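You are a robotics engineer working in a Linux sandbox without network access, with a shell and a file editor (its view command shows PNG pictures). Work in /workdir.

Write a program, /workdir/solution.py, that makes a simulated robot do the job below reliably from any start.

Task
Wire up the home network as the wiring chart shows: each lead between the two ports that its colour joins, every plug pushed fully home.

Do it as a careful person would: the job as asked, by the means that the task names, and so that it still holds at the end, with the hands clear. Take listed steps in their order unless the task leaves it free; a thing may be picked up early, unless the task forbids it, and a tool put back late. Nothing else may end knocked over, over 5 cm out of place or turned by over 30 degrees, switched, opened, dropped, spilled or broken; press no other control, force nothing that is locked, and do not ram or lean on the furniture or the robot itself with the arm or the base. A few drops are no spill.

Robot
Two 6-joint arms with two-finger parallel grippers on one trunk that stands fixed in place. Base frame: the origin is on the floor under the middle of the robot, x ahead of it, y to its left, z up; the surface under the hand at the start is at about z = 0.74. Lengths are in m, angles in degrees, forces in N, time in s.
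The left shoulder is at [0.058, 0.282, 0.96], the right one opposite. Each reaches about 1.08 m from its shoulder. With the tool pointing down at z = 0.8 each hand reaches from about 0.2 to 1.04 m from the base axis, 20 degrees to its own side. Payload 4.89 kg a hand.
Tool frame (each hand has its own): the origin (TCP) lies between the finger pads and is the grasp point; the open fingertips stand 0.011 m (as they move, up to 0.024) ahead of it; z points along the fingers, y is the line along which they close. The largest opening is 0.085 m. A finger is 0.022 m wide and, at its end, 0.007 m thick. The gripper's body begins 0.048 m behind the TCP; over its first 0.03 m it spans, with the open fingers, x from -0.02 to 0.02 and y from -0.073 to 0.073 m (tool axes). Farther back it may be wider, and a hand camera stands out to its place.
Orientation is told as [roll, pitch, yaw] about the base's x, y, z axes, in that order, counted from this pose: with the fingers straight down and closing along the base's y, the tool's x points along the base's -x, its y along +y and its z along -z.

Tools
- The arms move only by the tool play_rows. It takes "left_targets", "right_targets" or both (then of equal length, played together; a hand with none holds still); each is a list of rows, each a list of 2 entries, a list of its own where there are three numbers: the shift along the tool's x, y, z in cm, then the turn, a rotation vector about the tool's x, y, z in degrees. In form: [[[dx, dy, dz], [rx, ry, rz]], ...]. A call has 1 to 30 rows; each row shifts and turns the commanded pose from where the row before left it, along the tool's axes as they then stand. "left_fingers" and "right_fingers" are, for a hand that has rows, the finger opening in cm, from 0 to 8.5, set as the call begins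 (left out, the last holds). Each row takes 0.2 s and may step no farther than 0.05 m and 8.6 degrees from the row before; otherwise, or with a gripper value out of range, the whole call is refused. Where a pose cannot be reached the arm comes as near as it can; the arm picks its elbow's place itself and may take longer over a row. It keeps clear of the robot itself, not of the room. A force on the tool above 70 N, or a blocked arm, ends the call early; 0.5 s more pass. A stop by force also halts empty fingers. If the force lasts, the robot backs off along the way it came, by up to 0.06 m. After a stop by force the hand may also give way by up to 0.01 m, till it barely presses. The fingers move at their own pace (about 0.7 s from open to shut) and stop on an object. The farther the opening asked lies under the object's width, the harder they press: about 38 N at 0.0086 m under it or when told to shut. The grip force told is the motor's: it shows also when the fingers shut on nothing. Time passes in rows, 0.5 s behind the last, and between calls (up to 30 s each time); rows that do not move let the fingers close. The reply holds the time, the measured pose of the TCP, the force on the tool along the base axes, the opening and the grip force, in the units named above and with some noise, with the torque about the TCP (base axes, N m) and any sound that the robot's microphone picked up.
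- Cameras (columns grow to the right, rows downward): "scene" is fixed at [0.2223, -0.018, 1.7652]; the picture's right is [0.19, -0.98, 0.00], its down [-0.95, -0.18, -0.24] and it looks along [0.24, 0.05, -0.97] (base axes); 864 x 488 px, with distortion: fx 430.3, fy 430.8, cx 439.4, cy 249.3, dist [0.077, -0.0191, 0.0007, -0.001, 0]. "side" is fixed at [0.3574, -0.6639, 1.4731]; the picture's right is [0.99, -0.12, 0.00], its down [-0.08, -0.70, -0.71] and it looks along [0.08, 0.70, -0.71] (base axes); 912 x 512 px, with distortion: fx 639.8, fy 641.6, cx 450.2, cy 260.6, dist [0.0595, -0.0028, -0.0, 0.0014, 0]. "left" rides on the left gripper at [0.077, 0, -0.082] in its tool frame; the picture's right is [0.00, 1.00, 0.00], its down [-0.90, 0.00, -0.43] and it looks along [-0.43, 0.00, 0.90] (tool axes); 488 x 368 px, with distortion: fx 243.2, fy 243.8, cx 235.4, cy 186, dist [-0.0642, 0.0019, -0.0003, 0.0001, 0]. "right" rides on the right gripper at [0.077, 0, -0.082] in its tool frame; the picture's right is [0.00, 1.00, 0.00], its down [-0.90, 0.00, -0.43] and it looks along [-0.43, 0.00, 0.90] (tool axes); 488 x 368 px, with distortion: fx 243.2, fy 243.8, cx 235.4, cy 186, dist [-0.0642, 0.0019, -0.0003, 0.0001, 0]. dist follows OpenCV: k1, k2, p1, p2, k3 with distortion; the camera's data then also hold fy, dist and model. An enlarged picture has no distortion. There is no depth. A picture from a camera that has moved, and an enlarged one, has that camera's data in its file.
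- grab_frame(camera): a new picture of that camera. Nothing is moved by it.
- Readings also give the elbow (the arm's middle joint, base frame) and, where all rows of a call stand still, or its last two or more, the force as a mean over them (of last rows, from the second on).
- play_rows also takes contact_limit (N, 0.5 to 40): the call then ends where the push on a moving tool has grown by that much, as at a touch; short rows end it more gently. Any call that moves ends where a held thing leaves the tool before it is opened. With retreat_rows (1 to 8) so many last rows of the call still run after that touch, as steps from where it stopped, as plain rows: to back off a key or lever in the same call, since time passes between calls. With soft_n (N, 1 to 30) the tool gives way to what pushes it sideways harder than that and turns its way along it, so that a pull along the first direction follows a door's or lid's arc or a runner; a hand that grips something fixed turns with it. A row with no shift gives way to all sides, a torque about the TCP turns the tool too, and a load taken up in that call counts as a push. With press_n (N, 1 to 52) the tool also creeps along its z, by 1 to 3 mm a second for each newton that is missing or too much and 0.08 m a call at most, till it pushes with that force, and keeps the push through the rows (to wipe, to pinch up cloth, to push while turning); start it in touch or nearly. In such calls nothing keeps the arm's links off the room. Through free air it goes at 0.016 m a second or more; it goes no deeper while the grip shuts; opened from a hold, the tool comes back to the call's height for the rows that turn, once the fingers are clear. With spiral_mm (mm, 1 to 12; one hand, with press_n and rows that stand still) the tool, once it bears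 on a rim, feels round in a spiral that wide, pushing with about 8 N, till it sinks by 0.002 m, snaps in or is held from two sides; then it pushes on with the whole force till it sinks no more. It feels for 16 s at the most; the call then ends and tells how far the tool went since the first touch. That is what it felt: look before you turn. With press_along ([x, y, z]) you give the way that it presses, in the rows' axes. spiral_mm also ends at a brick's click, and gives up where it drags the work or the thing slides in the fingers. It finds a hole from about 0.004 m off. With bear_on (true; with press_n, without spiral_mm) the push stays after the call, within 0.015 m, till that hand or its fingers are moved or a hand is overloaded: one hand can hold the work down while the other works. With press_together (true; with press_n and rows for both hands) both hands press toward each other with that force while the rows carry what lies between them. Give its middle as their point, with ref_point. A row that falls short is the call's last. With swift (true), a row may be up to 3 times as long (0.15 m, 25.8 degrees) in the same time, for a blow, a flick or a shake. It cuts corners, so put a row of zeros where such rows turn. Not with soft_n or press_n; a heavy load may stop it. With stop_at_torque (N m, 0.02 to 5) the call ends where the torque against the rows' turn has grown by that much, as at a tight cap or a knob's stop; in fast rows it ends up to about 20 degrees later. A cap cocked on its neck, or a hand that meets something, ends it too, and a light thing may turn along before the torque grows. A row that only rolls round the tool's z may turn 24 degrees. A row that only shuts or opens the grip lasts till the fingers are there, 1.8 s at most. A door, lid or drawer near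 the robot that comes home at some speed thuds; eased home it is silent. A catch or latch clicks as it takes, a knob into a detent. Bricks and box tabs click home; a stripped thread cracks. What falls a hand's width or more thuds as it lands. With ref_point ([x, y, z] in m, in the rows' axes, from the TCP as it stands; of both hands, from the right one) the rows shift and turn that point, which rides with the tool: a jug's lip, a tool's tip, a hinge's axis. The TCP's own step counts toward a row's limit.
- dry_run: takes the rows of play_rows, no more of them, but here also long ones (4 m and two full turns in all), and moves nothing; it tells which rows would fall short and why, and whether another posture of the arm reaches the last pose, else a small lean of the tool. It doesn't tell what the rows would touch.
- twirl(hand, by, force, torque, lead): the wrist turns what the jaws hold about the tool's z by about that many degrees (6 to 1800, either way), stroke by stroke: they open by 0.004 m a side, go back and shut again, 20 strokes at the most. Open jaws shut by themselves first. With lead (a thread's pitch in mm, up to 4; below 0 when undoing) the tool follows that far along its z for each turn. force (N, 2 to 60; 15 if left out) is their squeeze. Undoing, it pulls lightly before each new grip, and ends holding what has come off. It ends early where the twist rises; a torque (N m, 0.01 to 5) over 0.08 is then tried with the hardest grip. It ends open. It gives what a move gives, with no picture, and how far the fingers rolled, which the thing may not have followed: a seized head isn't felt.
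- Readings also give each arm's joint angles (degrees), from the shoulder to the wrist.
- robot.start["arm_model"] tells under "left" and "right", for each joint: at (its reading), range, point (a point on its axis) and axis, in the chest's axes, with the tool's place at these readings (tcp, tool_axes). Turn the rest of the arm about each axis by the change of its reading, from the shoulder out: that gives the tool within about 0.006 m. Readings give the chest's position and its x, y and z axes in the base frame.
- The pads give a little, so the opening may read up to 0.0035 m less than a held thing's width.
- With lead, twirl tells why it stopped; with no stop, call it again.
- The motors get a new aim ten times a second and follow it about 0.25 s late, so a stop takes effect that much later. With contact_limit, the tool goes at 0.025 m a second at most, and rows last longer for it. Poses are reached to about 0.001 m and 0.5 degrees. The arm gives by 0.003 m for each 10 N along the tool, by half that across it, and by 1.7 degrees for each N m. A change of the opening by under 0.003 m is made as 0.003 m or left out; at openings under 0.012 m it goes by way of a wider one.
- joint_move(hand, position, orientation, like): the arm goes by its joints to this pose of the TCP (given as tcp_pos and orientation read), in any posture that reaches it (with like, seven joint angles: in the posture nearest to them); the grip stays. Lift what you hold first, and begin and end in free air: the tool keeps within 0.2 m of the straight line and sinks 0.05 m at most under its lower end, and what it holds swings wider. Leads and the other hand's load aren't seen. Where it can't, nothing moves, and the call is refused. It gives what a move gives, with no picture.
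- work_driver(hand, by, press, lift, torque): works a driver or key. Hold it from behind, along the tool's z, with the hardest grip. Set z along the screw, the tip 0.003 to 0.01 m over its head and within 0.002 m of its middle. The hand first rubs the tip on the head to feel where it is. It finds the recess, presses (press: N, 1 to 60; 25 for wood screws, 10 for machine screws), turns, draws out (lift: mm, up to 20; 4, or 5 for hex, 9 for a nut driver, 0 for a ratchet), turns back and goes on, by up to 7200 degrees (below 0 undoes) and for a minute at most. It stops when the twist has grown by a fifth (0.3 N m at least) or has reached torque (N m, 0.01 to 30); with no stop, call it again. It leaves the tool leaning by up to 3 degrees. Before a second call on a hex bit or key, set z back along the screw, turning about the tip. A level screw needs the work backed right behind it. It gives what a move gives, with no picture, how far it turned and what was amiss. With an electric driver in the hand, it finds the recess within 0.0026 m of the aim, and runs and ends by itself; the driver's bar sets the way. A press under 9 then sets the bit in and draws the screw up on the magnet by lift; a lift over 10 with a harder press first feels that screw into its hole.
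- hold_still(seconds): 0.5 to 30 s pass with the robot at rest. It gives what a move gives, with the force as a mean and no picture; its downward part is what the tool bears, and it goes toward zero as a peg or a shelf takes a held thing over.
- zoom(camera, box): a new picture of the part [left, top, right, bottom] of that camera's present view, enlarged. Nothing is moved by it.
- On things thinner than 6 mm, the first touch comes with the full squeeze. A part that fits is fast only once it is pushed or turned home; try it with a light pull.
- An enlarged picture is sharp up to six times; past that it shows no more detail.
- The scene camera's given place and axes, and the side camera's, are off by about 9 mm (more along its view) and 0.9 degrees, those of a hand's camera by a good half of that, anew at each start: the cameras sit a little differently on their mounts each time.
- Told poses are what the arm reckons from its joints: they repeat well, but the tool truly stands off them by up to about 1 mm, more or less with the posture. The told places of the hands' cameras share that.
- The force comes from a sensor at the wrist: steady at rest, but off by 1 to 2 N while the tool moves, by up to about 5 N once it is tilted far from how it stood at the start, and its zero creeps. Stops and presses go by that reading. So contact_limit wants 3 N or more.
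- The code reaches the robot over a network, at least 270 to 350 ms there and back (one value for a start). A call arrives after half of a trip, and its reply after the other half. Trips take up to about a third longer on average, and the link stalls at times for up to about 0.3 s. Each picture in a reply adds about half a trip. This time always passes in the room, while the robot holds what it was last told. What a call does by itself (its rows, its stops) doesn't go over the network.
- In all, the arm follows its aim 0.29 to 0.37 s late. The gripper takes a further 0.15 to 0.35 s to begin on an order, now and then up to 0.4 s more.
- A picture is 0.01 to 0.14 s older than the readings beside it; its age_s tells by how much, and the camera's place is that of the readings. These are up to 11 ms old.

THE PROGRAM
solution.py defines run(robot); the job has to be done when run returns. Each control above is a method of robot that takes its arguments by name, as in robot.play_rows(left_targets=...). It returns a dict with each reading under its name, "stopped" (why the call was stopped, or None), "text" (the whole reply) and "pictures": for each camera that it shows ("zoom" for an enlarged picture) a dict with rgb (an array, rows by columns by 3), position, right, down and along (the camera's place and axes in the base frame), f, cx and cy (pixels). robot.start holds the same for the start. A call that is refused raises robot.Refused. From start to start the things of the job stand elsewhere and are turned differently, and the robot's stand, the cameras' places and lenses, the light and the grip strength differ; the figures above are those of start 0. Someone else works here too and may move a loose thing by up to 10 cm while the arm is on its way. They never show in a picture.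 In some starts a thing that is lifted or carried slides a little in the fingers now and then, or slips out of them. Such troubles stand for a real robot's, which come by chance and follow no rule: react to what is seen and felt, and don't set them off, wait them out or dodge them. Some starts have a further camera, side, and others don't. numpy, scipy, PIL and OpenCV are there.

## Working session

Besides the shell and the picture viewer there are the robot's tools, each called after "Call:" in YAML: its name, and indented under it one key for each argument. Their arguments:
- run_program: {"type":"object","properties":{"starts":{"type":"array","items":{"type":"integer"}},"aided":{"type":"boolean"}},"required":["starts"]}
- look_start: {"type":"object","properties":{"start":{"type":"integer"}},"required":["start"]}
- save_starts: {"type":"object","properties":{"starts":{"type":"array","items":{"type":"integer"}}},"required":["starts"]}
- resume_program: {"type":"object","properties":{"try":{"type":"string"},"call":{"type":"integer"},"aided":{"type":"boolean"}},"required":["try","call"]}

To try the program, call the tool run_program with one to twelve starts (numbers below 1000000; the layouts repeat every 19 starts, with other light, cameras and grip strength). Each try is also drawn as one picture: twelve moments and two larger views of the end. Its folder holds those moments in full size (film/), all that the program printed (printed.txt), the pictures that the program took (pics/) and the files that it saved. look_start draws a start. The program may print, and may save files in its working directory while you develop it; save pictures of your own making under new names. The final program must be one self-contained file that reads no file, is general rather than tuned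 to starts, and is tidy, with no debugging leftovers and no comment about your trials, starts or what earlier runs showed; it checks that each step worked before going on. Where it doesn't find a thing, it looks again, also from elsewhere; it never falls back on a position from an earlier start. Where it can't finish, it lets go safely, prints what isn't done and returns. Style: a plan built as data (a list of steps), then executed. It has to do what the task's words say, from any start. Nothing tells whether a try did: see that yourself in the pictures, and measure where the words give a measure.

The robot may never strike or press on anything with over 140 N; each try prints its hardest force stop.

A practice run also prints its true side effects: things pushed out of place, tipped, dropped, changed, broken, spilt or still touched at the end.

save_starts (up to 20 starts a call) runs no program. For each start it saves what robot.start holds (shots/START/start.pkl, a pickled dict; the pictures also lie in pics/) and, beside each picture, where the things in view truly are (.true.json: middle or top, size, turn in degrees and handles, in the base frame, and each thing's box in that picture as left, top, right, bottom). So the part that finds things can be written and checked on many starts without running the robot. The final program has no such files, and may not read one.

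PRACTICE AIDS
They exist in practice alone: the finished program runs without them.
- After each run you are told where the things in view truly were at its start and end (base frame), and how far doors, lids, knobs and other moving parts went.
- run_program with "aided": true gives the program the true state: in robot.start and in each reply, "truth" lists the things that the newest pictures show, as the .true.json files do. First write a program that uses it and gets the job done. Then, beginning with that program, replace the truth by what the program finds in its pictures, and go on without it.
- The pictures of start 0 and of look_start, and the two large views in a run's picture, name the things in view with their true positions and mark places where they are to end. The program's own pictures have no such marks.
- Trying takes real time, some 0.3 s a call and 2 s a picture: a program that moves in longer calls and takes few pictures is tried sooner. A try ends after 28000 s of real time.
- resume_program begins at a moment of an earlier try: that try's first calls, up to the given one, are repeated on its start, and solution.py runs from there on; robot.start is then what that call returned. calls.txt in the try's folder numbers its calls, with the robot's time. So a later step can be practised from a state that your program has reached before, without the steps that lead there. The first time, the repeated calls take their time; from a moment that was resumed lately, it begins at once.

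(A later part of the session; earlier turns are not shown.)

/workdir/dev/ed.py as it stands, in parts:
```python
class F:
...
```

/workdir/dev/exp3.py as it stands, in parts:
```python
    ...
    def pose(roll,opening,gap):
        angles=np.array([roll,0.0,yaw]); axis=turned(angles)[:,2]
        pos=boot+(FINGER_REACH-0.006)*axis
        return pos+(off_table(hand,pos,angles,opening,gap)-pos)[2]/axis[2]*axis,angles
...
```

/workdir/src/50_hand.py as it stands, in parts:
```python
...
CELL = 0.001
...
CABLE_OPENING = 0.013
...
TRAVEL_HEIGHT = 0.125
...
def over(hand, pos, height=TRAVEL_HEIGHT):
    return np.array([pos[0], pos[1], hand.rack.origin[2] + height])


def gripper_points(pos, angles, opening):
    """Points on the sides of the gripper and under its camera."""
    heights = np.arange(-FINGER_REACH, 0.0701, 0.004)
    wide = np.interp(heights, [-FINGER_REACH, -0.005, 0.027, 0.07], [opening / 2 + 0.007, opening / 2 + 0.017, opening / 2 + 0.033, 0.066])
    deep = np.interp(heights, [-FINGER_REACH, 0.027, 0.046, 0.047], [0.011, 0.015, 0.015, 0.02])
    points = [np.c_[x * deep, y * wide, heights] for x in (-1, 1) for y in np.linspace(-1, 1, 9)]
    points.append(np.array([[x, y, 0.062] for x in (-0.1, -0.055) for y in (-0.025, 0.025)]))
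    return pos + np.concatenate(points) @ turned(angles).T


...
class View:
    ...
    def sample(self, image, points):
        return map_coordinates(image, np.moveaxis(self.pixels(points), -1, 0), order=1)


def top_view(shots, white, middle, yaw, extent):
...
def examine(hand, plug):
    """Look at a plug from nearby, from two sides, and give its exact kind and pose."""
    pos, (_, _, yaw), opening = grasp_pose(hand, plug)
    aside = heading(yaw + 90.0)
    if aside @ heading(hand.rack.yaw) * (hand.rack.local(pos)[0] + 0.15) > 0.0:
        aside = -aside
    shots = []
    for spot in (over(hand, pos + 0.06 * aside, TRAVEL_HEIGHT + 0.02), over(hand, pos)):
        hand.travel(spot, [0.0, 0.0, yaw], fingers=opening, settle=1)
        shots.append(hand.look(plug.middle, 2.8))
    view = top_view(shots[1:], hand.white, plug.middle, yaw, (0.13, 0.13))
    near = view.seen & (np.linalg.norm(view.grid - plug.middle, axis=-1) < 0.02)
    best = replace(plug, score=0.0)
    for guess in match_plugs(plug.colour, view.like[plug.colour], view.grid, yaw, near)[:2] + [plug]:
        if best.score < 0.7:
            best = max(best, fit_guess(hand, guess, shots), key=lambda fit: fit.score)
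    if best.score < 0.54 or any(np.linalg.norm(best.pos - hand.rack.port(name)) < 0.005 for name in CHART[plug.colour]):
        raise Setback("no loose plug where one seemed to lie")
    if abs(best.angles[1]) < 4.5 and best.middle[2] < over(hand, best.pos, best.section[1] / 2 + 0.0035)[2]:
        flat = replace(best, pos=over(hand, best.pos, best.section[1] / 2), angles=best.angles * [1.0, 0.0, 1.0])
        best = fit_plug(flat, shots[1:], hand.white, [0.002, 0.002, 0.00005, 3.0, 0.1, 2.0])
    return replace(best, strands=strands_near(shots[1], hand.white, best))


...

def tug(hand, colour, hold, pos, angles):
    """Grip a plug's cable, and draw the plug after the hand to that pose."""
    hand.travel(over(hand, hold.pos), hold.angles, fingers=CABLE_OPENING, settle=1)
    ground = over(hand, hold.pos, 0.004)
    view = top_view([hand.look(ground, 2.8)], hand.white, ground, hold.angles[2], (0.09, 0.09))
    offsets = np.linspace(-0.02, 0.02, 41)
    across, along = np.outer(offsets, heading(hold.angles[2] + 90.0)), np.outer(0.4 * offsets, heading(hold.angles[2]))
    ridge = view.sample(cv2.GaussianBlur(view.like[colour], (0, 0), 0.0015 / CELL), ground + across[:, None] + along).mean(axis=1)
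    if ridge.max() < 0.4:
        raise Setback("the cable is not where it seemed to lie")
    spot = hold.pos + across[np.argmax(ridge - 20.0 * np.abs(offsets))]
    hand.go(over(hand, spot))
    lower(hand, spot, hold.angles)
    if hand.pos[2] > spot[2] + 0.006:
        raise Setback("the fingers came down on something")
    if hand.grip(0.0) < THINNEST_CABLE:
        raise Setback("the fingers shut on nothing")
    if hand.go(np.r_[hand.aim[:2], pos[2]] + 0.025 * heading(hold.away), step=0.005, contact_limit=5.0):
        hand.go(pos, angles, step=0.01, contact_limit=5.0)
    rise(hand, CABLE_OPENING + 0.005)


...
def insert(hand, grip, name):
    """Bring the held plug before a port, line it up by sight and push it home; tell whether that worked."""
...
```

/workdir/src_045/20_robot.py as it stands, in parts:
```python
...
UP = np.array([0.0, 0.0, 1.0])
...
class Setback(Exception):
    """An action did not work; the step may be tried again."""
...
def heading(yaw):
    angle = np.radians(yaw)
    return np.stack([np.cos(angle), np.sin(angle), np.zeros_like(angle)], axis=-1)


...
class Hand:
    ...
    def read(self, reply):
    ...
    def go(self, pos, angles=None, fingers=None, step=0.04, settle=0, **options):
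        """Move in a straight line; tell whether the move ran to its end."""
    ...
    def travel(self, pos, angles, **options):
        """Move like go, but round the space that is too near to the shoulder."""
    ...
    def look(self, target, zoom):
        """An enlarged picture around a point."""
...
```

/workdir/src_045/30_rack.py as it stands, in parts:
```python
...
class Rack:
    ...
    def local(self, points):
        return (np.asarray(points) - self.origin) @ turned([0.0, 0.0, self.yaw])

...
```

```bash
cd /workdir && sed -n 230,460p src/60_job.py; cat dev/hooks.py | head -120; cat dev/exp7.py dev/state_046_115.py dev/build.sh
```

```text
    def place_to_lay(self, plug, grip, name, roll):
        """The tool pose that lays a held plug near where it lay, turned no more than keeps the wrist off devices and trunk."""
        hand = self.hand
        for spot in self.clear_places(plug, follow_cable(self.view, plug)[:10], name, plug.middle):
            if self.is_in_range(plug.colour, spot, BODY_LENGTH / 2):
                for yaw in plug.angles[2] + np.array([0.0, 25.0, -25.0, 50.0, -50.0, 75.0, -75.0]):
                    place = replace(plug, pos=spot + 0.01 * heading(yaw), angles=np.array([0.0, 0.0, yaw]))
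                    pos, angles = laying_pose(hand, grip, place, roll)
                    wrist = pos + 0.24 * turned(angles)[:, 2]
                    slack = min(self.reach(hand, place), hand.slack(pos, angles), hand.slack(over(hand, pos), angles))
                    if hand.rack.local(wrist)[0] < -0.07 and wrist[0] > 0.24 and slack > 0.015:
                        return pos, angles
        raise Setback("there is no place to lay the plug")

    def lay_flat(self, plug, grip, name):
        """Roll a held plug that lay on its side: first away from the devices, then each way in turn.

        Its cable may turn it back, so from the second time on a lead with a seated end is straightened first.
        """
        rack, anchor = self.hand.rack, None
        ends = self.seated.intersection(CHART[plug.colour])
        if ends and self.rolls:
            anchor = rack.port(ends.pop()) - 0.04 * heading(rack.yaw)
            plug = replace(plug, angles=np.r_[plug.angles[:2], bearing(plug.middle - anchor)])
        roll = math.copysign(ROLL, wrapped(rack.yaw - plug.angles[2])) * (-1.0) ** (self.rolls - (anchor is not None))
        self.rolls += 1
        put_down(self.hand, *self.place_to_lay(plug, grip, name, roll), anchor)

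    def fetch(self, plug, name):
        """Pick up a plug and push it into its port; or else lay it down for a new grip."""
        hand = self.hand
        self.tried_at.append(plug.middle)
        grip = pick(hand, plug, self.seated)
        name = min(self.open_ports(plug.colour), key=lambda port: (PORTS[port][1] != grip.plug.kind, port != name))
        square = PORTS[name][1] == grip.plug.kind and abs(hand.width - BODIES[grip.plug.kind][1]) < 0.0009
        if square and self.reach(hand, name=name) > 0.005:
            self.pushed_at.add(name)
            self.pushes += 1
            if insert(hand, grip, name):
                self.seated.add(name)
                return
        if grip.plug.on_side:
            self.lay_flat(plug, grip, name)
            self.tried_at.pop()
        else:
            put_down(hand, *self.place_to_lay(plug, grip, name, 0.0))

    def moves_for(self, plug):
        """What can be done with a plug, the most promising first."""
        rack = self.hand.rack
        pos, angles, opening = grasp_pose(self.hand, plug)
        if plug.strands is None:
            return [self.tug]
        if not has_room(rack, self.seated, pos, angles, opening):
            return [self.drag, self.tug] if has_room(rack, self.seated, *drag_pose(rack, plug), 0.0) else [self.tug]
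        crowd = crowding(plug.strands, opening)
        crowded = len(crowd) > 20
        covered = crowded and max(crowd.min(), -crowd.max()) < plug.section[0] / 2
        if covered or plug.angles[1] > 25.0:
            return [self.tug, self.fetch]
        if crowded or any(np.linalg.norm(plug.middle - spot) < 0.005 for spot in self.tried_at):
            return [self.tug, self.fetch] if self.part in self.moves[-3:] else [self.part]
        return [self.fetch, self.tug]

    def advance(self, colour, name):
        """Bring a loose plug into its port, or to where it is easier to grip; no move is made three times running.

        A plug of the other kind is passed over once, since moving one end of a lead can roll the other on its side.
        """
        plug = self.choose_plug(colour, name)
        hand = self.hand_for(plug, name)
        if self.reach(hand, plug) > 0.005 and not self.is_ruled_out(plug):
            self.ruled_out.append(plug.middle)
            plug = examine(hand, plug)
            if plug.kind != PORTS[name][1] and len(self.ruled_out) == 1 and len(self.open_ports(colour)) == 2:
                return
        self.ruled_out = []
        move = min(self.moves_for(plug), key=lambda move: self.moves[-2:] == [move, move])
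        self.moves.append(move)
        move(plug, name)

    def next_to_clear(self, colour):
        """A loose plug that lies under a lead's ports, or one in its way out; and the clearance that it needs."""
        rack, found, goal = self.hand.rack, None, ROOM + 0.02
        plugs = [plug for lead in CHART for plug in self.loose_plugs(lead) if plug.score > SURE_SCORE and not self.is_ruled_out(plug)]
        for plug in sorted(plugs, key=self.clearance):
            aside = rack.local(plug.middle)[1]
            if found is not None:
                if self.clearance(plug) < goal + 0.02 and abs(aside - rack.local(found.middle)[1]) < 0.035:
                    found, goal = plug, goal + 0.035
            elif self.clearance(plug) < ROOM and min(abs(aside - PORTS[name][0]) for name in CHART[colour]) < 0.13:
                found = plug
        return found, goal

    def clear_ports(self, colour):
        """Draw loose plugs out from under a lead's ports, where they could not be gripped once those are filled."""
        while len(self.moves) < MOVES // 2:
            self.survey()
            plug, goal = self.next_to_clear(colour)
            if plug is None:
                return
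            hand = self.hand_for(plug)
            self.ruled_out.append(plug.middle)
            plug = examine(hand, plug)
            self.ruled_out.pop()
            self.moves.append(self.drag)
            if has_room(hand.rack, self.seated, *drag_pose(hand.rack, plug), 0.0):
                drag_out(hand, plug, goal)
            else:
                self.tug(plug, None)

    def secure(self, colour, name):
        """Look whether a port has its plug; push that again if it stands out, or else plug it in afresh.

        A plug that has been plugged in afresh twice is judged by the looser measure.
        """
        hand = self.hand_for(name=name)
        for look in range(3):
            plug, spent = plug_in_port(hand, colour, name), self.replugged.count(name) == 2
            if plug is None:
                self.seated.discard(name)
                self.pushed_at.discard(name)
                return False
            if name in self.seated and -hand.rack.local(plug.pos)[0] < HOME_GAPS[spent]:
                return True
            self.seated.add(name)
            self.pushes += 1
            if look == 1 and not spent:
                self.replugged.append(name)
                plug_afresh(hand, plug, name)
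            else:
                press_again(hand, plug, name)
        raise Setback("the plug does not go home")

    def connect(self, colour, name):
        """See to it that a port has its plug fully home; a lead whose loose end is missed three times is reeled out."""
        while not (name in self.pushed_at and self.secure(colour, name)):
            if len(self.moves) >= MOVES:
                raise Setback("the plug is not in yet")
            ends = self.seated.intersection(CHART[colour])
            if ends and len(self.ruled_out) > 2:
                self.ruled_out = []
                self.reel(colour, ends.pop())
            self.advance(colour, name)

    def let_go(self):
        """Set down what the working hand holds, away from the devices, and lift the hand clear."""
        hand = self.hand
        if hand is not None and hand.rack is not None:
            if THINNEST_CABLE < hand.width < 0.024 and hand.squeeze > 5.0:
                hand.shift(-max(0.0, 0.13 + hand.rack.local(hand.aim)[0]) * heading(hand.rack.yaw), step=0.005, contact_limit=6.0)
                lower(hand, off_table(hand, over(hand, hand.aim, 0.0), hand.aim_angles, 0.03, 0.003), hand.aim_angles)
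            rise(hand, hand.width + 0.012 if hand.squeeze > 5.0 else None)

    def stand_clear(self):
        if self.hand is not None:
            self.park(self.hand)

    def hindrance(self, colour, points):
        """How much a seated lead is likely to be in the way at these points of another, most of all near the devices."""
        rack = self.hand.rack
        ports, out = np.array([rack.port(name) for name in CHART[colour]]), -heading(rack.yaw)
        sag = math.sqrt(LEAD_LENGTH ** 2 - np.sum((ports[0] - ports[1]) ** 2)) / 2
        hull = cv2.convexHull(np.float32([*ports, *(ports + 0.08 * out), ports.mean(axis=0) + (sag + 0.02) * out])[:, :2].copy())
        inside = np.array([cv2.pointPolygonTest(hull, tuple(point[:2]), True) for point in points])
        depth = rack.local(points)[:, 0]
        return np.mean(ramp(inside, -0.04, 0.02) + ramp(depth, -0.12, -0.02) * (0.5 + 3.5 * ramp(inside, -0.13, -0.02)) + 0.1 * depth)

    def wiring_plan(self):
        """The steps of the wiring: the leads in the order in which they least cover each other."""
        rack = self.hand.rack
        plugs = {colour: self.loose_plugs(colour) for colour in CHART}
        ends = {colour: [np.r_[[plug.middle] * 4, follow_cable(self.view, plug)[:40:5]] for plug in plugs[colour]] for colour in CHART}
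        costs = {(first, later): sum(self.hindrance(first, end) for end in ends[later]) for first, later in permutations(CHART, 2)}
        plan = []
        for colour in min(permutations(CHART), key=lambda order: sum(costs[pair] for pair in combinations(order, 2))):
            start = plugs[colour][0].pos if plugs[colour] else rack.origin
            names = sorted(CHART[colour], key=lambda name: (PORTS[name][1] == "barrel", np.linalg.norm(rack.port(name) - start)))
            plan += [("clear_ports", colour)] + [("connect", colour, name) for name in names]
        return plan

    def execute(self, plan):
        """Carry out each step, trying again after a setback; give the steps that were not done."""
        undone = []
        for step, *arguments in plan:
            self.ruled_out, self.moves, self.tried_at, self.rolls = [], [], [], 0
            for self.attempt in range(TRIES):
                try:
                    getattr(self, step)(*arguments)
                    break
                except Setback as setback:
                    print(f"{step} {', '.join(arguments)}: {setback}")
                    with suppress(Setback):
                        self.let_go()
            else:
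                undone.append((step, *arguments))
        return undone


SETUP_PLAN = [("find_devices",), ("calibrate_camera", "right"), ("calibrate_camera", "left"), ("survey",)]
CHECK_PLAN = sorted((("connect", colour, name) for colour in CHART for name in CHART[colour]), key=lambda step: -PORTS[step[2]][0])


def run(robot):
    job = Job(robot)
    undone = CHECK_PLAN
    if not any(job.execute([step]) for step in SETUP_PLAN):
        job.execute(job.wiring_plan())
        for _ in range(3):
            pushes = job.pushes
            undone = job.execute(CHECK_PLAN)
            if job.pushes == pushes:
                break
    job.execute([("stand_clear",)])
    for _, colour, name in undone:
        print(f"Not done: the {colour} lead is not home in {name}.")
    if not undone:
        print("All five leads are wired as the chart shows.")

# ================= dev hooks
import pickle as _pk, time as _time, os as _os, builtins as _b, traceback as _tb
np.set_printoptions(precision=4,suppress=True,linewidth=200)
_OUT=None; _S=dict(n=0,t=0.0,truth=[],depth=0,calls=0,t0=_time.time())
def say(*a):
    global _OUT
    if _OUT is None: _OUT=open('out.txt','w'); _os.makedirs('shots',exist_ok=True)
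    _b.print(f"[{_S['t']:5.0f} c{_S['calls']} p{_S['n']}]"+' '*_S['depth'],*a,file=_OUT,flush=True)
def print(*a): say('PRINT',*a); _b.print(*a)
class _Spy:
    def __init__(s,r): s._r=r; s.start=r.start
    def __getattr__(s,k):
        f=getattr(s._r,k)
        if k=='Refused': return f
        def g(**kw):
            if _S['t']>LIMIT: raise SystemError('dev time limit')
            rep=f(**kw); _S['calls']+=1
            if rep.get('t') is not None: _S['t']=rep['t']
            if k=='zoom': _S['truth']=[d for d in rep.get('truth',[]) if 'plug' in d['name']]
            h=rep.get('heard'); _S['text']=' | '.join(l for l in rep.get('text','').split('\n') if ': ' not in l[:24])[:500]
            if h and str(h)!='snap': say('  heard',h)
            if rep.get('stopped') and 'as much as was asked' not in rep['stopped']: say('  STOP',rep['stopped'][:150])
            if 'out of reach' in rep.get('text',''): say('  REACH',[l for l in rep['text'].split('\n') if 'out of reach' in l][0][:200])
            return rep
        return g
def _fmt(v):
    if isinstance(v,Plug): return f"<{v.colour} {v.kind} {(v.middle*1000).round(1)} {v.angles.round(1)} s{v.score:.2f}>"
    if isinstance(v,Grip): return f"<grip {(v.offset*1000).round(2)} p{v.pitch:.1f} roll{v.plug.angles[0]:.0f}>"
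    if isinstance(v,Hand): return v.side
    if isinstance(v,Hold): return f'<hold {(v.pos[:2]*1000).round()} away {v.away:.0f} len {v.length:.3f}>'
    if isinstance(v,np.ndarray): return str(v.round(3))
    if isinstance(v,(Job,Shot,set,Rack)): return ''
    if isinstance(v,(list,tuple)): return '('+' '.join(_fmt(x) for x in v)+')'
    if isinstance(v,float): return f"{v:.4f}"
    return str(v)
def _true(p):
    c=[d for d in _S['truth'] if d['name'].startswith(p.colour)]
    if not c: return 'no truth'
    ahead={'lan':0.0115,'barrel':0.0133,'usb':0.0135}[p.kind]
    m=p.world([-ahead,0,0]); d=min(c,key=lambda d:np.linalg.norm(np.array(d['centre'])-m))
    return f"err {((m-np.array(d['centre']))*1000).round(1)} yaw {wrapped(p.angles[2]-d['yaw']-90):.1f} tilt {d['tilt']}"
def _wrap(owner,name,extra=None):
    f=owner[name] if isinstance(owner,dict) else getattr(owner,name)
    def g(*a,**k):
        _S['depth']+=1
        try: r=f(*a,**k)
        except Setback as e:
            _S['depth']-=1; say(name,*[_fmt(x) for x in a],'SETBACK',e); raise
        _S['depth']-=1
        say(name,*[_fmt(x) for x in a if not isinstance(x,(Plug,Grip))],'->',_fmt(r),extra(a,r) if extra else '')
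        return r
    if isinstance(owner,dict): owner[name]=g
    else: setattr(owner,name,g)
_look=Hand.look
def _look2(self,target,zoom):
    s=_look(self,target,zoom); _S['n']+=1
    if _OUT is None: say('start')
    _pk.dump(dict(shot={**vars(s),'rgb':s.rgb.astype('u1')},truth=_S['truth'],pos=self.pos,angles=self.angles,width=self.width,white=self.white,side=self.side,
                  rack=vars(self.rack) if self.rack else None,target=target,by=_tb.extract_stack(limit=2)[0].name),open(f"shots/{_S['n']:03d}.pkl",'wb'))
    return s
Hand.look=_look2
_fit=fit_plug
def fit_plug(plug,shots,*a,**k):
    r=_fit(plug,shots,*a,**k)
    _pk.dump((_S['n'],vars(plug),vars(r)),open('fits.pkl','ab'))
    _S['fit']=(plug,r)
    return r
_play=Hand.play
def _play2(self,rows,fingers=None,**o):
    r=_play(self,rows,fingers,**o)
    if _S.get('trace'): say('    .',(self.pos*1000).round(1),self.angles.round(1),self.force.round(1),self.width)
    elif self.stopped: say('    stop at',(self.pos*1000).round(1),self.force.round(1),'w',self.width)
    return r
Hand.play=_play2
_push=push_home
def push_home(hand,grip,port):
    rec=[((port-grip.plug_in(hand).pos)*1000,hand.force.copy())]; old=Hand.play
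    def p(self,*a,**k):
        r=old(self,*a,**k); d=(port-grip.plug_in(self).pos)*1000; rec.append((d,self.force.copy())); return r
    Hand.play=p
    try: return _push(hand,grip,port)
    finally:
        Hand.play=old
        say('  push dy,dz',rec[0][0][1:].round(1),rec[-1][0][1:].round(1),'gap:force',' '.join(f"{d[0]:.1f}:{-f[0]:.0f}" for d,f in rec))
_moves_for=Job.moves_for
def _mf(self,plug):
    r=_moves_for(self,plug)
    if r[0]!=self.fetch: say('  moves',[m.__name__ for m in r])
    return r
Job.moves_for=_mf
_reckon=Hand.reckon
def _rk(self):
    e=(self.pos-self.aim)*1000
    if np.abs(e).max()>2.5: say('  drift',e.round(1))
    _reckon(self)
Hand.reckon=_rk
_grip=Hand.grip
def _grip2(self,o):
    w=_grip(self,o)
    if _tb.extract_stack(limit=2)[0].name=='tug': say('  cable width',w,'z',round((self.pos[2]-self.rack.origin[2])*1000,1))
    return w
Hand.grip=_grip2
_G=globals()
_wrap(_G,'examine',lambda a,r:_true(r))
_wrap(_G,'pick',lambda a,r:f"w {a[0].width} z {(a[0].pos[2]-a[0].rack.origin[2])*1000:.1f} s{_S['fit'][1].score:.2f} "+_true(_S['fit'][1]))
_wrap(_G,'measure_grip',lambda a,r:f"s{_S['fit'][1].score:.2f} moved {((_S['fit'][1].pos-_S['fit'][0].pos)*1000).round(1)} {(_S['fit'][1].angles-_S['fit'][0].angles).round(1)} "+_true(_S['fit'][1]))
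_wrap(_G,'feel_for_port',lambda a,r:f"{(a[0].pos*1000).round(1)} {a[0].force} "+_S['text'])
for _n in ('tug','slide','put_down','insert','press_again','plug_afresh','rebend','straighten'): _wrap(_G,_n)
_wrap(_G,'plug_in_port',lambda a,r:'' if r is None else f'gap {-1000*a[0].rack.local(r.pos)[0]:.1f}')
_loc=locate_port
def locate_port(shot,rack,name,middle,*a,**k):
    r=_loc(shot,rack,name,middle,*a,**k)
    if _tb.extract_stack(limit=2)[0].name=='insert': say('  port',None if r is None else ((r-middle)*1000).round(1))
    if _tb.extract_stack(limit=2)[0].name=='insert' and name in MISAIM and name not in _S:
        _S[name]=1; r=(middle if r is None else r)+0.001*np.array(MISAIM[name])
    return r
MISAIM={}; LIMIT=2600
_wrap(Job,'calibrate_camera',lambda a,r:f"{a[0].hand.rack.origin} {a[0].hand.rack.yaw:.2f} {a[0].hand.white}")
for _n in ('loose_plugs','wiring_plan','next_to_clear'): _wrap(Job,_n)

def run(robot):
    job=resumed(_Spy(robot),'left',SEATED)
    try: print(job.execute([("connect","black","battery 12 V")]))
    except SystemError: print('limit')
    print(sorted(job.seated))
LIMIT=2900

STATE={'right': {'mount': [-0.003285912730575203, -0.0026485252568648142, -0.001836701210260376, -0.008896262497157208, 0.00035168172271226336, -0.0009903906325344062], 'origin': [0.6579972969799206, 0.009188702889444426, 0.7398982477400361], 'yaw': -0.023861521639857206, 'offsets': {'modem POWER': 4.881021718886279e-05, 'modem LAN': -9.049376341782542e-05, 'battery 12 V': -1.7894075440725358e-05, 'battery 9 V': -1.8278232093950958e-05, 'battery USB': 0.00020370426093866691, 'router POWER': -0.0001322276029168642, 'router WAN': 0.00012890012323486593, 'router LAN 1': -6.041021878597096e-06, 'router LAN 2': 3.4972034175571515e-05, 'drive POWER': -0.00019944019641673374, 'drive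 LAN': 4.7975904888387434e-05}, 'white': [1.1035714149475098, 1.0071427822113037, 0.889285683631897], 'lens': {'f': 243.2, 'cx': 235.4, 'cy': 186.0, 'dist': [-0.0642, 0.0019, -0.0003, 0.0001, 0]}, 'point': [[0.06, -0.42, 0.0]]}, 'left': {'mount': [-0.004063013977632197, 0.0009382073181586011, 0.010882532881398304, -0.004903321229965685, 0.0024205238750081436, -0.0026924170471960118], 'origin': [0.6580053848941536, 0.00980961897359689, 0.7407774282526458], 'yaw': -0.01789582152784625, 'offsets': {'modem POWER': -0.00013421400628279935, 'modem LAN': -7.116928980651116e-05, 'battery 12 V': -3.598739911850926e-05, 'battery 9 V': 2.9053785369854736e-05, 'battery USB': 0.00028251154908799083, 'router POWER': -0.00010434739467150163, 'router WAN': 0.00016411082705896447, 'router LAN 1': 4.642398771391242e-05, 'router LAN 2': 8.794822199987595e-05, 'drive POWER': -0.0002638443526914232, 'drive LAN': 0.0}, 'white': [1.01694917678833, 1.01694917678833, 0.9661016464233398], 'lens': {'f': 243.2, 'cx': 235.4, 'cy': 186.0, 'dist': [-0.0642, 0.0019, -0.0003, 0.0001, 0]}, 'point': [[0.06, 0.42, 0.0]]}}
def resumed(robot,side,seated):
    class P:
        start={**robot.start,'arm_model':{s:{'point':STATE[s]['point']} for s in STATE},'chest position':[0,0,0.96],
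               'pictures':{s:{**STATE[s]['lens'],'rgb':np.zeros((368,488,3))} for s in STATE}}
        def __getattr__(s,k): return getattr(robot,k)
    job=Job(P())
    for s,h in job.hands.items():
        d=STATE[s]; h.mount=np.array(d['mount']); h.white=np.array(d['white']); h.rack=Rack(np.array(d['origin']),d['yaw'],d['offsets'])
    job.hand=max(job.hands.values(),key=lambda h:h.pos[0]); job.seated=set(seated); job.pushed_at=set(seated)
    return job
#!/bin/bash
cd /workdir; cat src/*.py "$@" > solution.py; python -m py_compile solution.py && echo built $(wc -l < solution.py)
```

```bash
cd /workdir && cat dev/byname.py dev/groups.py dev/plain.py dev/lib.py | head -150; ls runs/048_start115 runs/048_start115/* | head -60
```

```text
exec(open('/workdir/dev/lib.py').read())
ims=[]
for run in sys.argv[2:]:
  for n in range(1,200):
    try: d=load(run,n)
    except FileNotFoundError: break
    if d['by'] in sys.argv[1].split(','): ims.append(label(np.clip(d['shot'].rgb*1.3,0,255),f"{run}:{n} {d['angles'][0]:.0f}"))
mont(ims,int(os.environ.get('C',5)),'/workdir/view/show.png',False,float(os.environ.get('X',0.68)))
# python dev/groups.py RUN : surveys (first picture number) and the zooms that follow each
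exec(open('/workdir/dev/lib.py').read())
def groups(run):
    Z=zooms(run); num=lambda p:int(os.path.basename(p).split('_')[0]); meta=[json.load(open(p[:-4]+'.json')) for p in Z]
    same=lambda i,j:np.allclose(meta[i]['position'],meta[j]['position'],atol=0.002)
    G=[i for i in range(20,len(Z)-3) if all(same(i,i+k) for k in range(4)) and not (i+4<len(Z) and same(i,i+4))]
    return [(num(Z[i]),Z[i:i+4],[num(p) for p in Z[i+4:j] if not same(Z.index(p),j if j<len(Z) else 0)]) for i,j in zip(G,G[1:]+[len(Z)])]
if __name__=='__main__':
    G=groups(sys.argv[1])
    if len(sys.argv)==2: print('; '.join(f"{n}:{','.join(map(str,z))}" for n,_,z in G))
    else:
        ims=[]; cell=float(os.environ.get('CELL',0.0013)); y0,y1=[float(v) for v in os.environ.get('Y','0.36,-0.24').split(',')]
        for n in map(int,sys.argv[2].split(',')):
            S=[pic(p) for p in next(g[1] for g in G if g[0]==n)]; x=S[0].origin[0]+0.27
            g=plane_grid(np.array([x+0.04,y0,0.747]),np.array([-cell,0,0]),np.array([0,-cell,0]),(int(0.33/cell),int((y0-y1)/cell)))
            ims.append(label(np.clip(mosaic(S,g)[0]*1.3,0,255),n,False))
        mont(ims,int(os.environ.get('C',3)),'/workdir/view/show.png',False)
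# montage from a hook-less run: python dev/plain.py 022/45 s first count [stride] | z n1,n2,... 
exec(open('/workdir/dev/lib.py').read())
run=sys.argv[1]; Z=zooms(run); num=lambda p:int(os.path.basename(p).split('_')[0])
meta=[json.load(open(p[:-4]+'.json')) for p in Z]
groups=[i for i in range(2,len(Z)-3) if all(np.allclose(meta[i]['position'],meta[i+k]['position'],atol=0.002) for k in range(4))]
if sys.argv[2]=='l':
    for a,i in enumerate(groups):
        j=groups[a+1] if a+1<len(groups) else len(Z)
        print(a,num(Z[i]),[num(p) for p in Z[i+4:j]])
elif sys.argv[2]=='s':
    first,count=int(sys.argv[3]),int(sys.argv[4]); stride=int(sys.argv[5]) if len(sys.argv)>5 else 1
    ims=[]; cell=float(os.environ.get('CELL',0.0015))
    for a in list(range(len(groups)))[first::stride][:count]:
        i=groups[a]; S=[pic(p) for p in Z[i:i+4]]; x=S[0].origin[0]+0.27
        y0,y1=[float(v) for v in os.environ.get('Y','0.42,-0.38').split(',')]
        g=plane_grid(np.array([x+0.04,y0,0.747]),np.array([-cell,0,0]),np.array([0,-cell,0]),(int(0.42/cell),int((y0-y1)/cell)))
        ims.append(label(mosaic(S,g)[0],f'{a}:{num(Z[i])}',False))
    mont(ims,int(os.environ.get('C',3)),'/workdir/view/show.png',False)
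else:
    ims=[label(cv2.imread(f'{rundir(run)}/pics/{int(n):03d}_zoom.png')[...,::-1],n) for n in sys.argv[3].split(',')]
    mont(ims,int(os.environ.get('C',4)),'/workdir/view/show.png',False,float(os.environ.get('X',0.75)))
import glob,pickle,json,time,sys,os
sys.path.insert(0,"/workdir")
for _f in sorted(glob.glob('/workdir/src/*.py')): exec(compile(open(_f).read(),_f,'exec'))
from dev.mont import mont
np.set_printoptions(precision=4,suppress=True,linewidth=170)
def unpack(d): return Shot(**{**d,'rgb':d['rgb'].astype('f4')})
def oldshot(p,mount):
    ax=Rotation.from_matrix(np.array([p['right'],p['down'],p['along']]).T).as_matrix()
    return Shot(p['rgb'].astype('f4'),np.array(p['position']),ax,p['f'],np.array([p['cx'],p['cy']])).remounted(mount)
def draw(shot,plug,col=(0,255,0),im=None):
    im=shot.rgb.astype('u1').copy() if im is None else im
    for u,v in shot.project(plug.world(outline(plug,shot)[0])): cv2.circle(im,(int(round(u*8)),int(round(v*8))),6,col,-1,cv2.LINE_AA,3)
    t=solids(plug.kind)[2]
    cv2.polylines(im,[(cv2.convexHull(shot.project(plug.world(t)).astype('f4'))*8).astype(int)],True,(255,0,255),1,cv2.LINE_AA,3)
    return im
def load(run,n):
    d=pickle.load(open(rundir(run)+f'/shots/{n:03d}.pkl','rb')); d['shot']=unpack(d['shot']); d['rack']=Rack(**d['rack']) if d['rack'] else None; return d
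def fits(run):
    out=[]; f=open(rundir(run)+'/fits.pkl','rb')
    while True:
        try: n,a,b=pickle.load(f); out.append((n,Plug(**a),Plug(**b)))
        except EOFError: return out
def label(im,t,flip=True):
    im=np.ascontiguousarray(im[::-1,::-1] if flip else im).astype('u1'); cv2.putText(im,str(t),(4,18),0,0.6,(0,255,255),2); return im
def survey_im(run,n,cell=0.0015):
    ds=[load(run,k) for k in range(n-3,n+1)]; r=ds[0]['rack']
    g=r.world(plane_grid(np.array([0.06,0.42,0.007]),np.array([-cell,0,0]),np.array([0,-cell,0]),(int(0.44/cell),int(0.84/cell))))
    return label(mosaic([d['shot'] for d in ds],g)[0],f'{run}:{n}',False)
def rundir(run):
    return glob.glob(f"/workdir/runs/{run.replace('/','_start')}"+('' if '/' in run else '*'))[0]
def cases(runs,by):
    """(run,n,first guess,last fit) of every logged picture taken by that function"""
    for run in runs:
        F=fits(run); ns=sorted({n for n,_,_ in F})
        for n in ns:
            d=load(run,n)
            if d['by']==by:
                f=[(a,b) for k,a,b in F if k==n]
                yield run,n,d,f
def terr(p,truth):
    c=[d for d in truth if d['name'].startswith(p.colour)]
    if not c: return np.full(5,np.nan)
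    ahead={'lan':0.0115,'barrel':0.0133,'usb':0.0135}[p.kind]
    m=p.world([-ahead,0,0]); d=min(c,key=lambda d:np.linalg.norm(np.array(d['centre'])-m))
    e=(m-np.array(d['centre']))@turned([0,0,p.angles[2]])*1000
    return np.r_[e,p.angles[1]-(90-d['tilt']),wrapped(p.angles[2]-d['yaw']-90)]
def pic(path):
    p=json.load(open(path[:-4]+'.json')); p['rgb']=cv2.imread(path)[...,::-1]
    return oldshot(p,np.zeros(6))
def zooms(run): return sorted(glob.glob(rundir(run)+'/pics/*_zoom.png'),key=lambda p:int(os.path.basename(p).split('_')[0]))
runs/048_start115/calls.txt
runs/048_start115/film.png
runs/048_start115/fits.pkl
runs/048_start115/out.txt
runs/048_start115/printed.txt
runs/048_start115/solution.py

runs/048_start115:
calls.txt
film
film.png
fits.pkl
out.txt
pics
printed.txt
shots
solution.py

runs/048_start115/film:
00_0s.png
01_40s.png
02_89s.png
03_130s.png
04_193s.png
05_278s.png
06_437s.png
07_613s.png
08_758s.png
09_900s.png
10_1113s.png
11_1296s.png

runs/048_start115/pics:
328_zoom.json
328_zoom.png
329_zoom.json
329_zoom.png
330_zoom.json
330_zoom.png
331_zoom.json
331_zoom.png
334_zoom.json
334_zoom.png
336_zoom.json
336_zoom.png
339_zoom.json
339_zoom.png
340_zoom.json
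340_zoom.png
341_zoom.json
341_zoom.png
342_zoom.json
342_zoom.png
344_zoom.json
344_zoom.png
346_zoom.json
346_zoom.png
356_zoom.json
356_zoom.png
357_zoom.json
```

```bash
cd /workdir && python dev/byname.py tug 048_start115
```

```text
(no output)
```

View /workdir/view/show.png

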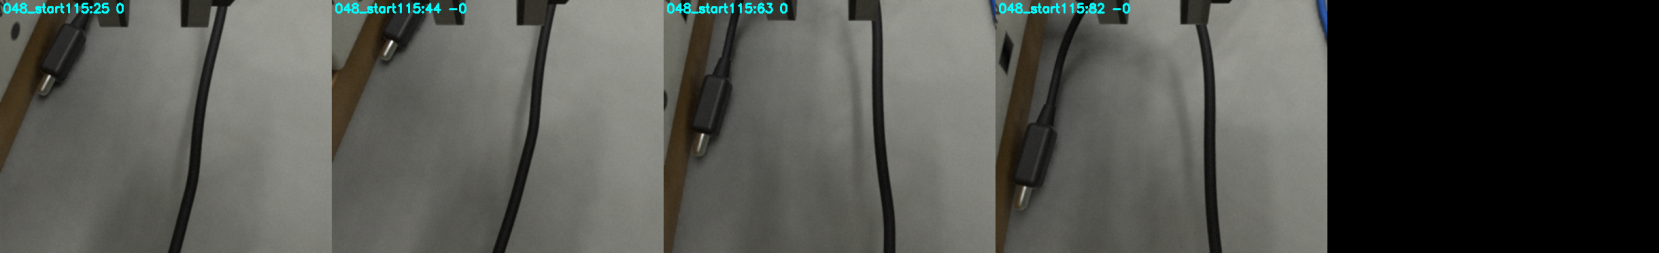

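View /workdir/runs/048_start115/film.png

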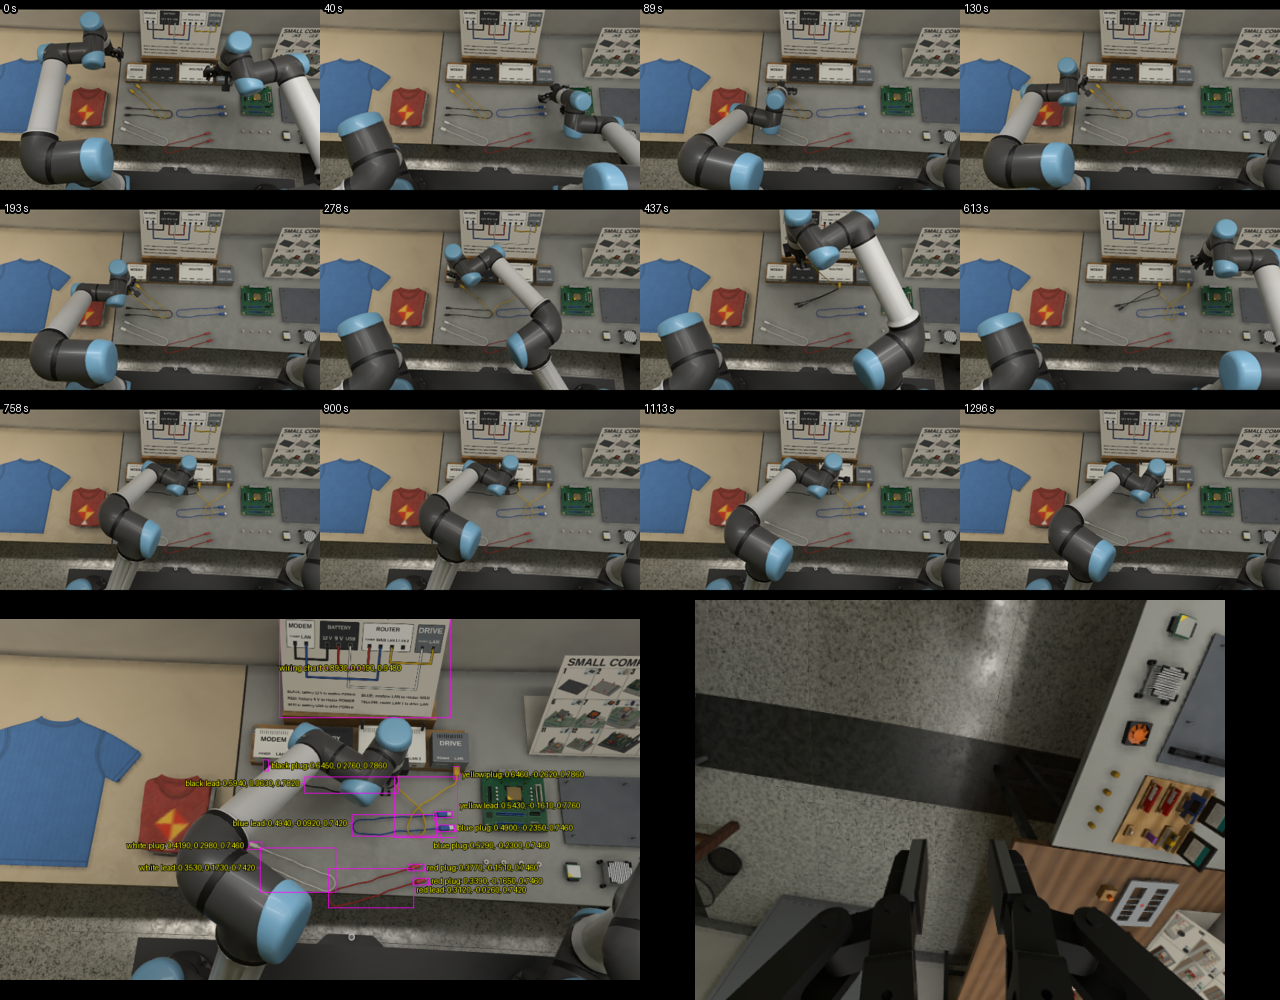

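```bash
cd /workdir && cat dev/ed.py && python - <<'E'
import sys; sys.path.insert(0,'dev')
from ed import F
f=F('src/50_hand.py')
s=open('src/50_hand.py').read()
a=s.index('def tug(hand, colour, hold, pos, angles):'); b=s.index('    hand.go(over(hand, spot))\n')
new='''def locate_cable(hand, colour, hold):
    """The point of a cable that is nearest to a hold, from two pictures, since it may hang above the table."""
    yaw, ground = hold.angles[2], over(hand, hold.pos, 0.004)
    aside, height = np.meshgrid(np.linspace(-0.02, 0.02, 41), np.linspace(0.0, 0.05, 21))
    points = ground + aside[..., None] * heading(yaw + 90.0) + height[..., None] * UP
    stretches = points[..., None, :] + np.outer(np.linspace(-0.008, 0.008, 17), heading(yaw))
    ridges = []
    for spot in (beside(hand, hold.pos, yaw, 0.04), over(hand, hold.pos)):
        hand.travel(spot, hold.angles, fingers=CABLE_OPENING, settle=1)
        shot = hand.look(ground + 0.015 * UP, 2.5)
        view = top_view([shot], hand.white, ground, yaw, (0.11, 0.11))
        sight = stretches - shot.origin
        behind = shot.origin + sight * (ground[2] - shot.origin[2]) / sight[..., 2:]
        ridges.append(view.sample(cv2.GaussianBlur(view.like[colour], (0, 0), 0.0015 / CELL), behind).mean(axis=-1))
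    if ridges[1].max() < 0.4:
        raise Setback("the cable is not where it seemed to lie")
    merit = ridges[1] + 0.6 * ridges[0] - 20.0 * np.abs(aside) - 4.0 * height
    return points.reshape(-1, 3)[np.argmax(merit)]


def tug(hand, colour, hold, pos, angles):
    """Grip a plug's cable, and draw the plug after the hand to that pose."""
    spot = locate_cable(hand, colour, hold)
    spot[2] = max(spot[2], hold.pos[2])
'''
s=s[:a]+new+s[b:]
old='''    aside = heading(yaw + 90.0)
    if aside @ heading(hand.rack.yaw) * (hand.rack.local(pos)[0] + 0.15) > 0.0:
        aside = -aside
    shots = []
    for spot in (over(hand, pos + 0.06 * aside, TRAVEL_HEIGHT + 0.02), over(hand, pos)):
'''
assert old in s
s=s.replace(old,'''    shots = []
    for spot in (beside(hand, pos, yaw, 0.06), over(hand, pos)):
''')
old='''def gripper_points(pos, angles, opening):'''
s=s.replace(old,'''def beside(hand, pos, yaw, distance):
    """A place for a second look: to that side of a pose which lies nearer to the middle of the table."""
    aside = heading(yaw + 90.0)
    if aside @ heading(hand.rack.yaw) * (hand.rack.local(pos)[0] + 0.15) > 0.0:
        aside = -aside
    return over(hand, pos + distance * aside, TRAVEL_HEIGHT + 0.02)


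'''+old)
open('src/50_hand.py','w').write(s)
E
grep -n "beside" src/*.py
```

```text
class F:
    def __init__(s,p): s.p='/workdir/'+p; s.t=open(s.p).read()
    def cut(s,a,b,new):
        i=s.t.index(a); j=s.t.index(b,i) if b else len(s.t); s.t=s.t[:i]+new+s.t[j:]; return s
    def rep(s,a,b):
        assert a in s.t, a
        s.t=s.t.replace(a,b); return s
    def save(s): open(s.p,'w').write(s.t)
src/40_plugs.py:90:    end, aside, beside = BODY_LENGTH / 2, np.abs(left), 1.0 + 0.8 * free_side * np.sign(left)
src/40_plugs.py:101:            - 0.3 * beside * band(-end, end, wide / 2 + 0.0015, wide / 2 + 0.0045)
src/40_plugs.py:102:            - 0.2 * beside * band(-end - 0.010, -end - 0.002, 0.0048, wide / 2 + 0.002)
src/50_hand.py:40:def beside(hand, pos, yaw, distance):
src/50_hand.py:166:    for spot in (beside(hand, pos, yaw, 0.06), over(hand, pos)):
src/50_hand.py:328:    for spot in (beside(hand, hold.pos, yaw, 0.04), over(hand, hold.pos)):
src/60_job.py:90:        beside = np.abs(y) > RACK_HALF_LENGTH
src/60_job.py:91:        table = table_top(self.view.rgb, self.view.seen, ~beside & (x > -0.03), hand.white, CELL)
src/60_job.py:92:        self.table = np.where(beside, table, np.logical_or.accumulate(table[::-1])[::-1] & (x < 0.002))
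src/60_job.py:177:        """Slide a plug from what lies beside it, the way on which least is in the way; sideways only if it may roll."""
```

```bash
cd /workdir && sed -i 's/def beside(hand/def side_view(hand/; s/(beside(hand, /(side_view(hand, /' src/50_hand.py && sed -n 34,48p src/50_hand.py && sed -n 318,360p src/50_hand.py && cat /tmp/s_3.py /tmp/s_all.py; grep -n "_wrap(_G,'feel" dev/hooks.py
```

```text
def over(hand, pos, height=TRAVEL_HEIGHT):
    return np.array([pos[0], pos[1], hand.rack.origin[2] + height])


def side_view(hand, pos, yaw, distance):
    """A place for a second look: to that side of a pose which lies nearer to the middle of the table."""
    aside = heading(yaw + 90.0)
    if aside @ heading(hand.rack.yaw) * (hand.rack.local(pos)[0] + 0.15) > 0.0:
        aside = -aside
    return over(hand, pos + distance * aside, TRAVEL_HEIGHT + 0.02)


def gripper_points(pos, angles, opening):
    return [hold for _, _, hold in sorted(holds)]


def locate_cable(hand, colour, hold):
    """The point of a cable that is nearest to a hold, from two pictures, since it may hang above the table."""
    yaw, ground = hold.angles[2], over(hand, hold.pos, 0.004)
    aside, height = np.meshgrid(np.linspace(-0.02, 0.02, 41), np.linspace(0.0, 0.05, 21))
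    points = ground + aside[..., None] * heading(yaw + 90.0) + height[..., None] * UP
    stretches = points[..., None, :] + np.outer(np.linspace(-0.008, 0.008, 17), heading(yaw))
    ridges = []
    for spot in (side_view(hand, hold.pos, yaw, 0.04), over(hand, hold.pos)):
        hand.travel(spot, hold.angles, fingers=CABLE_OPENING, settle=1)
        shot = hand.look(ground + 0.015 * UP, 2.5)
        view = top_view([shot], hand.white, ground, yaw, (0.11, 0.11))
        sight = stretches - shot.origin
        behind = shot.origin + sight * (ground[2] - shot.origin[2]) / sight[..., 2:]
        ridges.append(view.sample(cv2.GaussianBlur(view.like[colour], (0, 0), 0.0015 / CELL), behind).mean(axis=-1))
    if ridges[1].max() < 0.4:
        raise Setback("the cable is not where it seemed to lie")
    merit = ridges[1] + 0.6 * ridges[0] - 20.0 * np.abs(aside) - 4.0 * height
    return points.reshape(-1, 3)[np.argmax(merit)]


def tug(hand, colour, hold, pos, angles):
    """Grip a plug's cable, and draw the plug after the hand to that pose."""
    spot = locate_cable(hand, colour, hold)
    spot[2] = max(spot[2], hold.pos[2])
    hand.go(over(hand, spot))
    lower(hand, spot, hold.angles)
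    if hand.pos[2] > spot[2] + 0.006:
        raise Setback("the fingers came down on something")
    if hand.grip(0.0) < THINNEST_CABLE:
        raise Setback("the fingers shut on nothing")
    if hand.go(np.r_[hand.aim[:2], pos[2]] + 0.025 * heading(hold.away), step=0.005, contact_limit=5.0):
        hand.go(pos, angles, step=0.01, contact_limit=5.0)
    rise(hand, CABLE_OPENING + 0.005)


def laying_pose(hand, grip, place, roll):
    """The tool pose for laying the held plug on the table at a place, rolled by so much."""
    angles = np.array([roll, -np.clip(grip.pitch, -10.0, 25.0), hand.yaw_for(place.pos, place.angles[2])])
    pos = over(hand, place.pos, grip.plug.section[1] / 2 + 0.001) - turned(angles) @ grip.offset
    return off_table(hand, pos, angles, hand.width + 0.012, 0.002), angles
SEATED=['router LAN 1','drive LAN','modem POWER']
SEATED=[n for c in CHART for n in CHART[c] if n!='battery 12 V']
108:_wrap(_G,'feel_for_port',lambda a,r:f"{(a[0].pos*1000).round(1)} {a[0].force} "+_S['text'])
```

```bash
cd /workdir && sed -i "s/^_wrap(_G,'feel_for_port'/_wrap(_G,'locate_cable')\n&/" dev/hooks.py && dev/build.sh dev/hooks.py dev/state_046_115.py /tmp/s_3.py dev/exp7.py
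```

```text
built 1814
```

Call:
resume_program:
  try: "046_start115"
  call: 277

```text
start 115: the program ran to its end; ended at 1315 s after 249 calls; force stops 0; side effects: none; picture: runs/049_start115/film.png
truly, at the start (base frame, m): black lead middle [0.48, 0.158, 0.743]; black plug middle [0.463, 0.298, 0.746], turned 4.0 degrees; black plug middle [0.504, 0.297, 0.746], turned -2.0 degrees; red lead middle [0.312, -0.026, 0.742]; red plug middle [0.339, -0.165, 0.746], turned -161.0 degrees; red plug middle [0.377, -0.151, 0.746], turned -161.0 degrees; white lead middle [0.353, 0.173, 0.742]; white plug middle [0.382, 0.311, 0.745], turned -20.0 degrees; white plug middle [0.419, 0.298, 0.746], turned -20.0 degrees; blue lead middle [0.494, -0.092, 0.742]; blue plug middle [0.49, -0.235, 0.746], turned -173.0 degrees; blue plug middle [0.529, -0.23, 0.746], turned -173.0 degrees; yellow lead middle [0.53, 0.161, 0.744]; yellow plug middle [0.606, 0.284, 0.746], turned -37.0 degrees; yellow plug middle [0.639, 0.251, 0.746], turned -43.0 degrees; folded red t-shirt middle [0.494, 0.511, 0.792], turned -90.0 degrees
truly, at the end (base frame, m): black lead middle [0.51, 0.204, 0.769]; black plug middle [0.645, 0.15, 0.786], turned -155.0 degrees; black plug middle [0.645, 0.277, 0.786], turned 90.0 degrees; red lead middle [0.312, -0.026, 0.742]; red plug middle [0.339, -0.165, 0.746], turned -161.0 degrees; red plug middle [0.377, -0.151, 0.746], turned -161.0 degrees; white lead middle [0.353, 0.173, 0.742]; white plug middle [0.382, 0.311, 0.745], turned -20.0 degrees; white plug middle [0.419, 0.298, 0.746], turned -20.0 degrees; blue lead middle [0.494, -0.092, 0.742]; blue plug middle [0.49, -0.235, 0.746], turned -173.0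 degrees; blue plug middle [0.529, -0.23, 0.746], turned -173.0 degrees; yellow lead middle [0.541, -0.161, 0.767]; yellow plug middle [0.646, -0.101, 0.785], turned -92.0 degrees; yellow plug middle [0.646, -0.262, 0.786], turned 90.0 degrees; wiring chart middle [0.893, 0.019, 0.948], turned -91.0 degrees
connect black, battery 12 V: no loose plug where one seemed to lie
connect black, battery 12 V: the fingers came down on something
connect black, battery 12 V: no loose plug where one seemed to lie
connect black, battery 12 V: no loose plug where one seemed to lie
connect black, battery 12 V: no loose plug where one seemed to lie
[]
['battery 12 V', 'drive LAN', 'modem POWER', 'router LAN 1']
```

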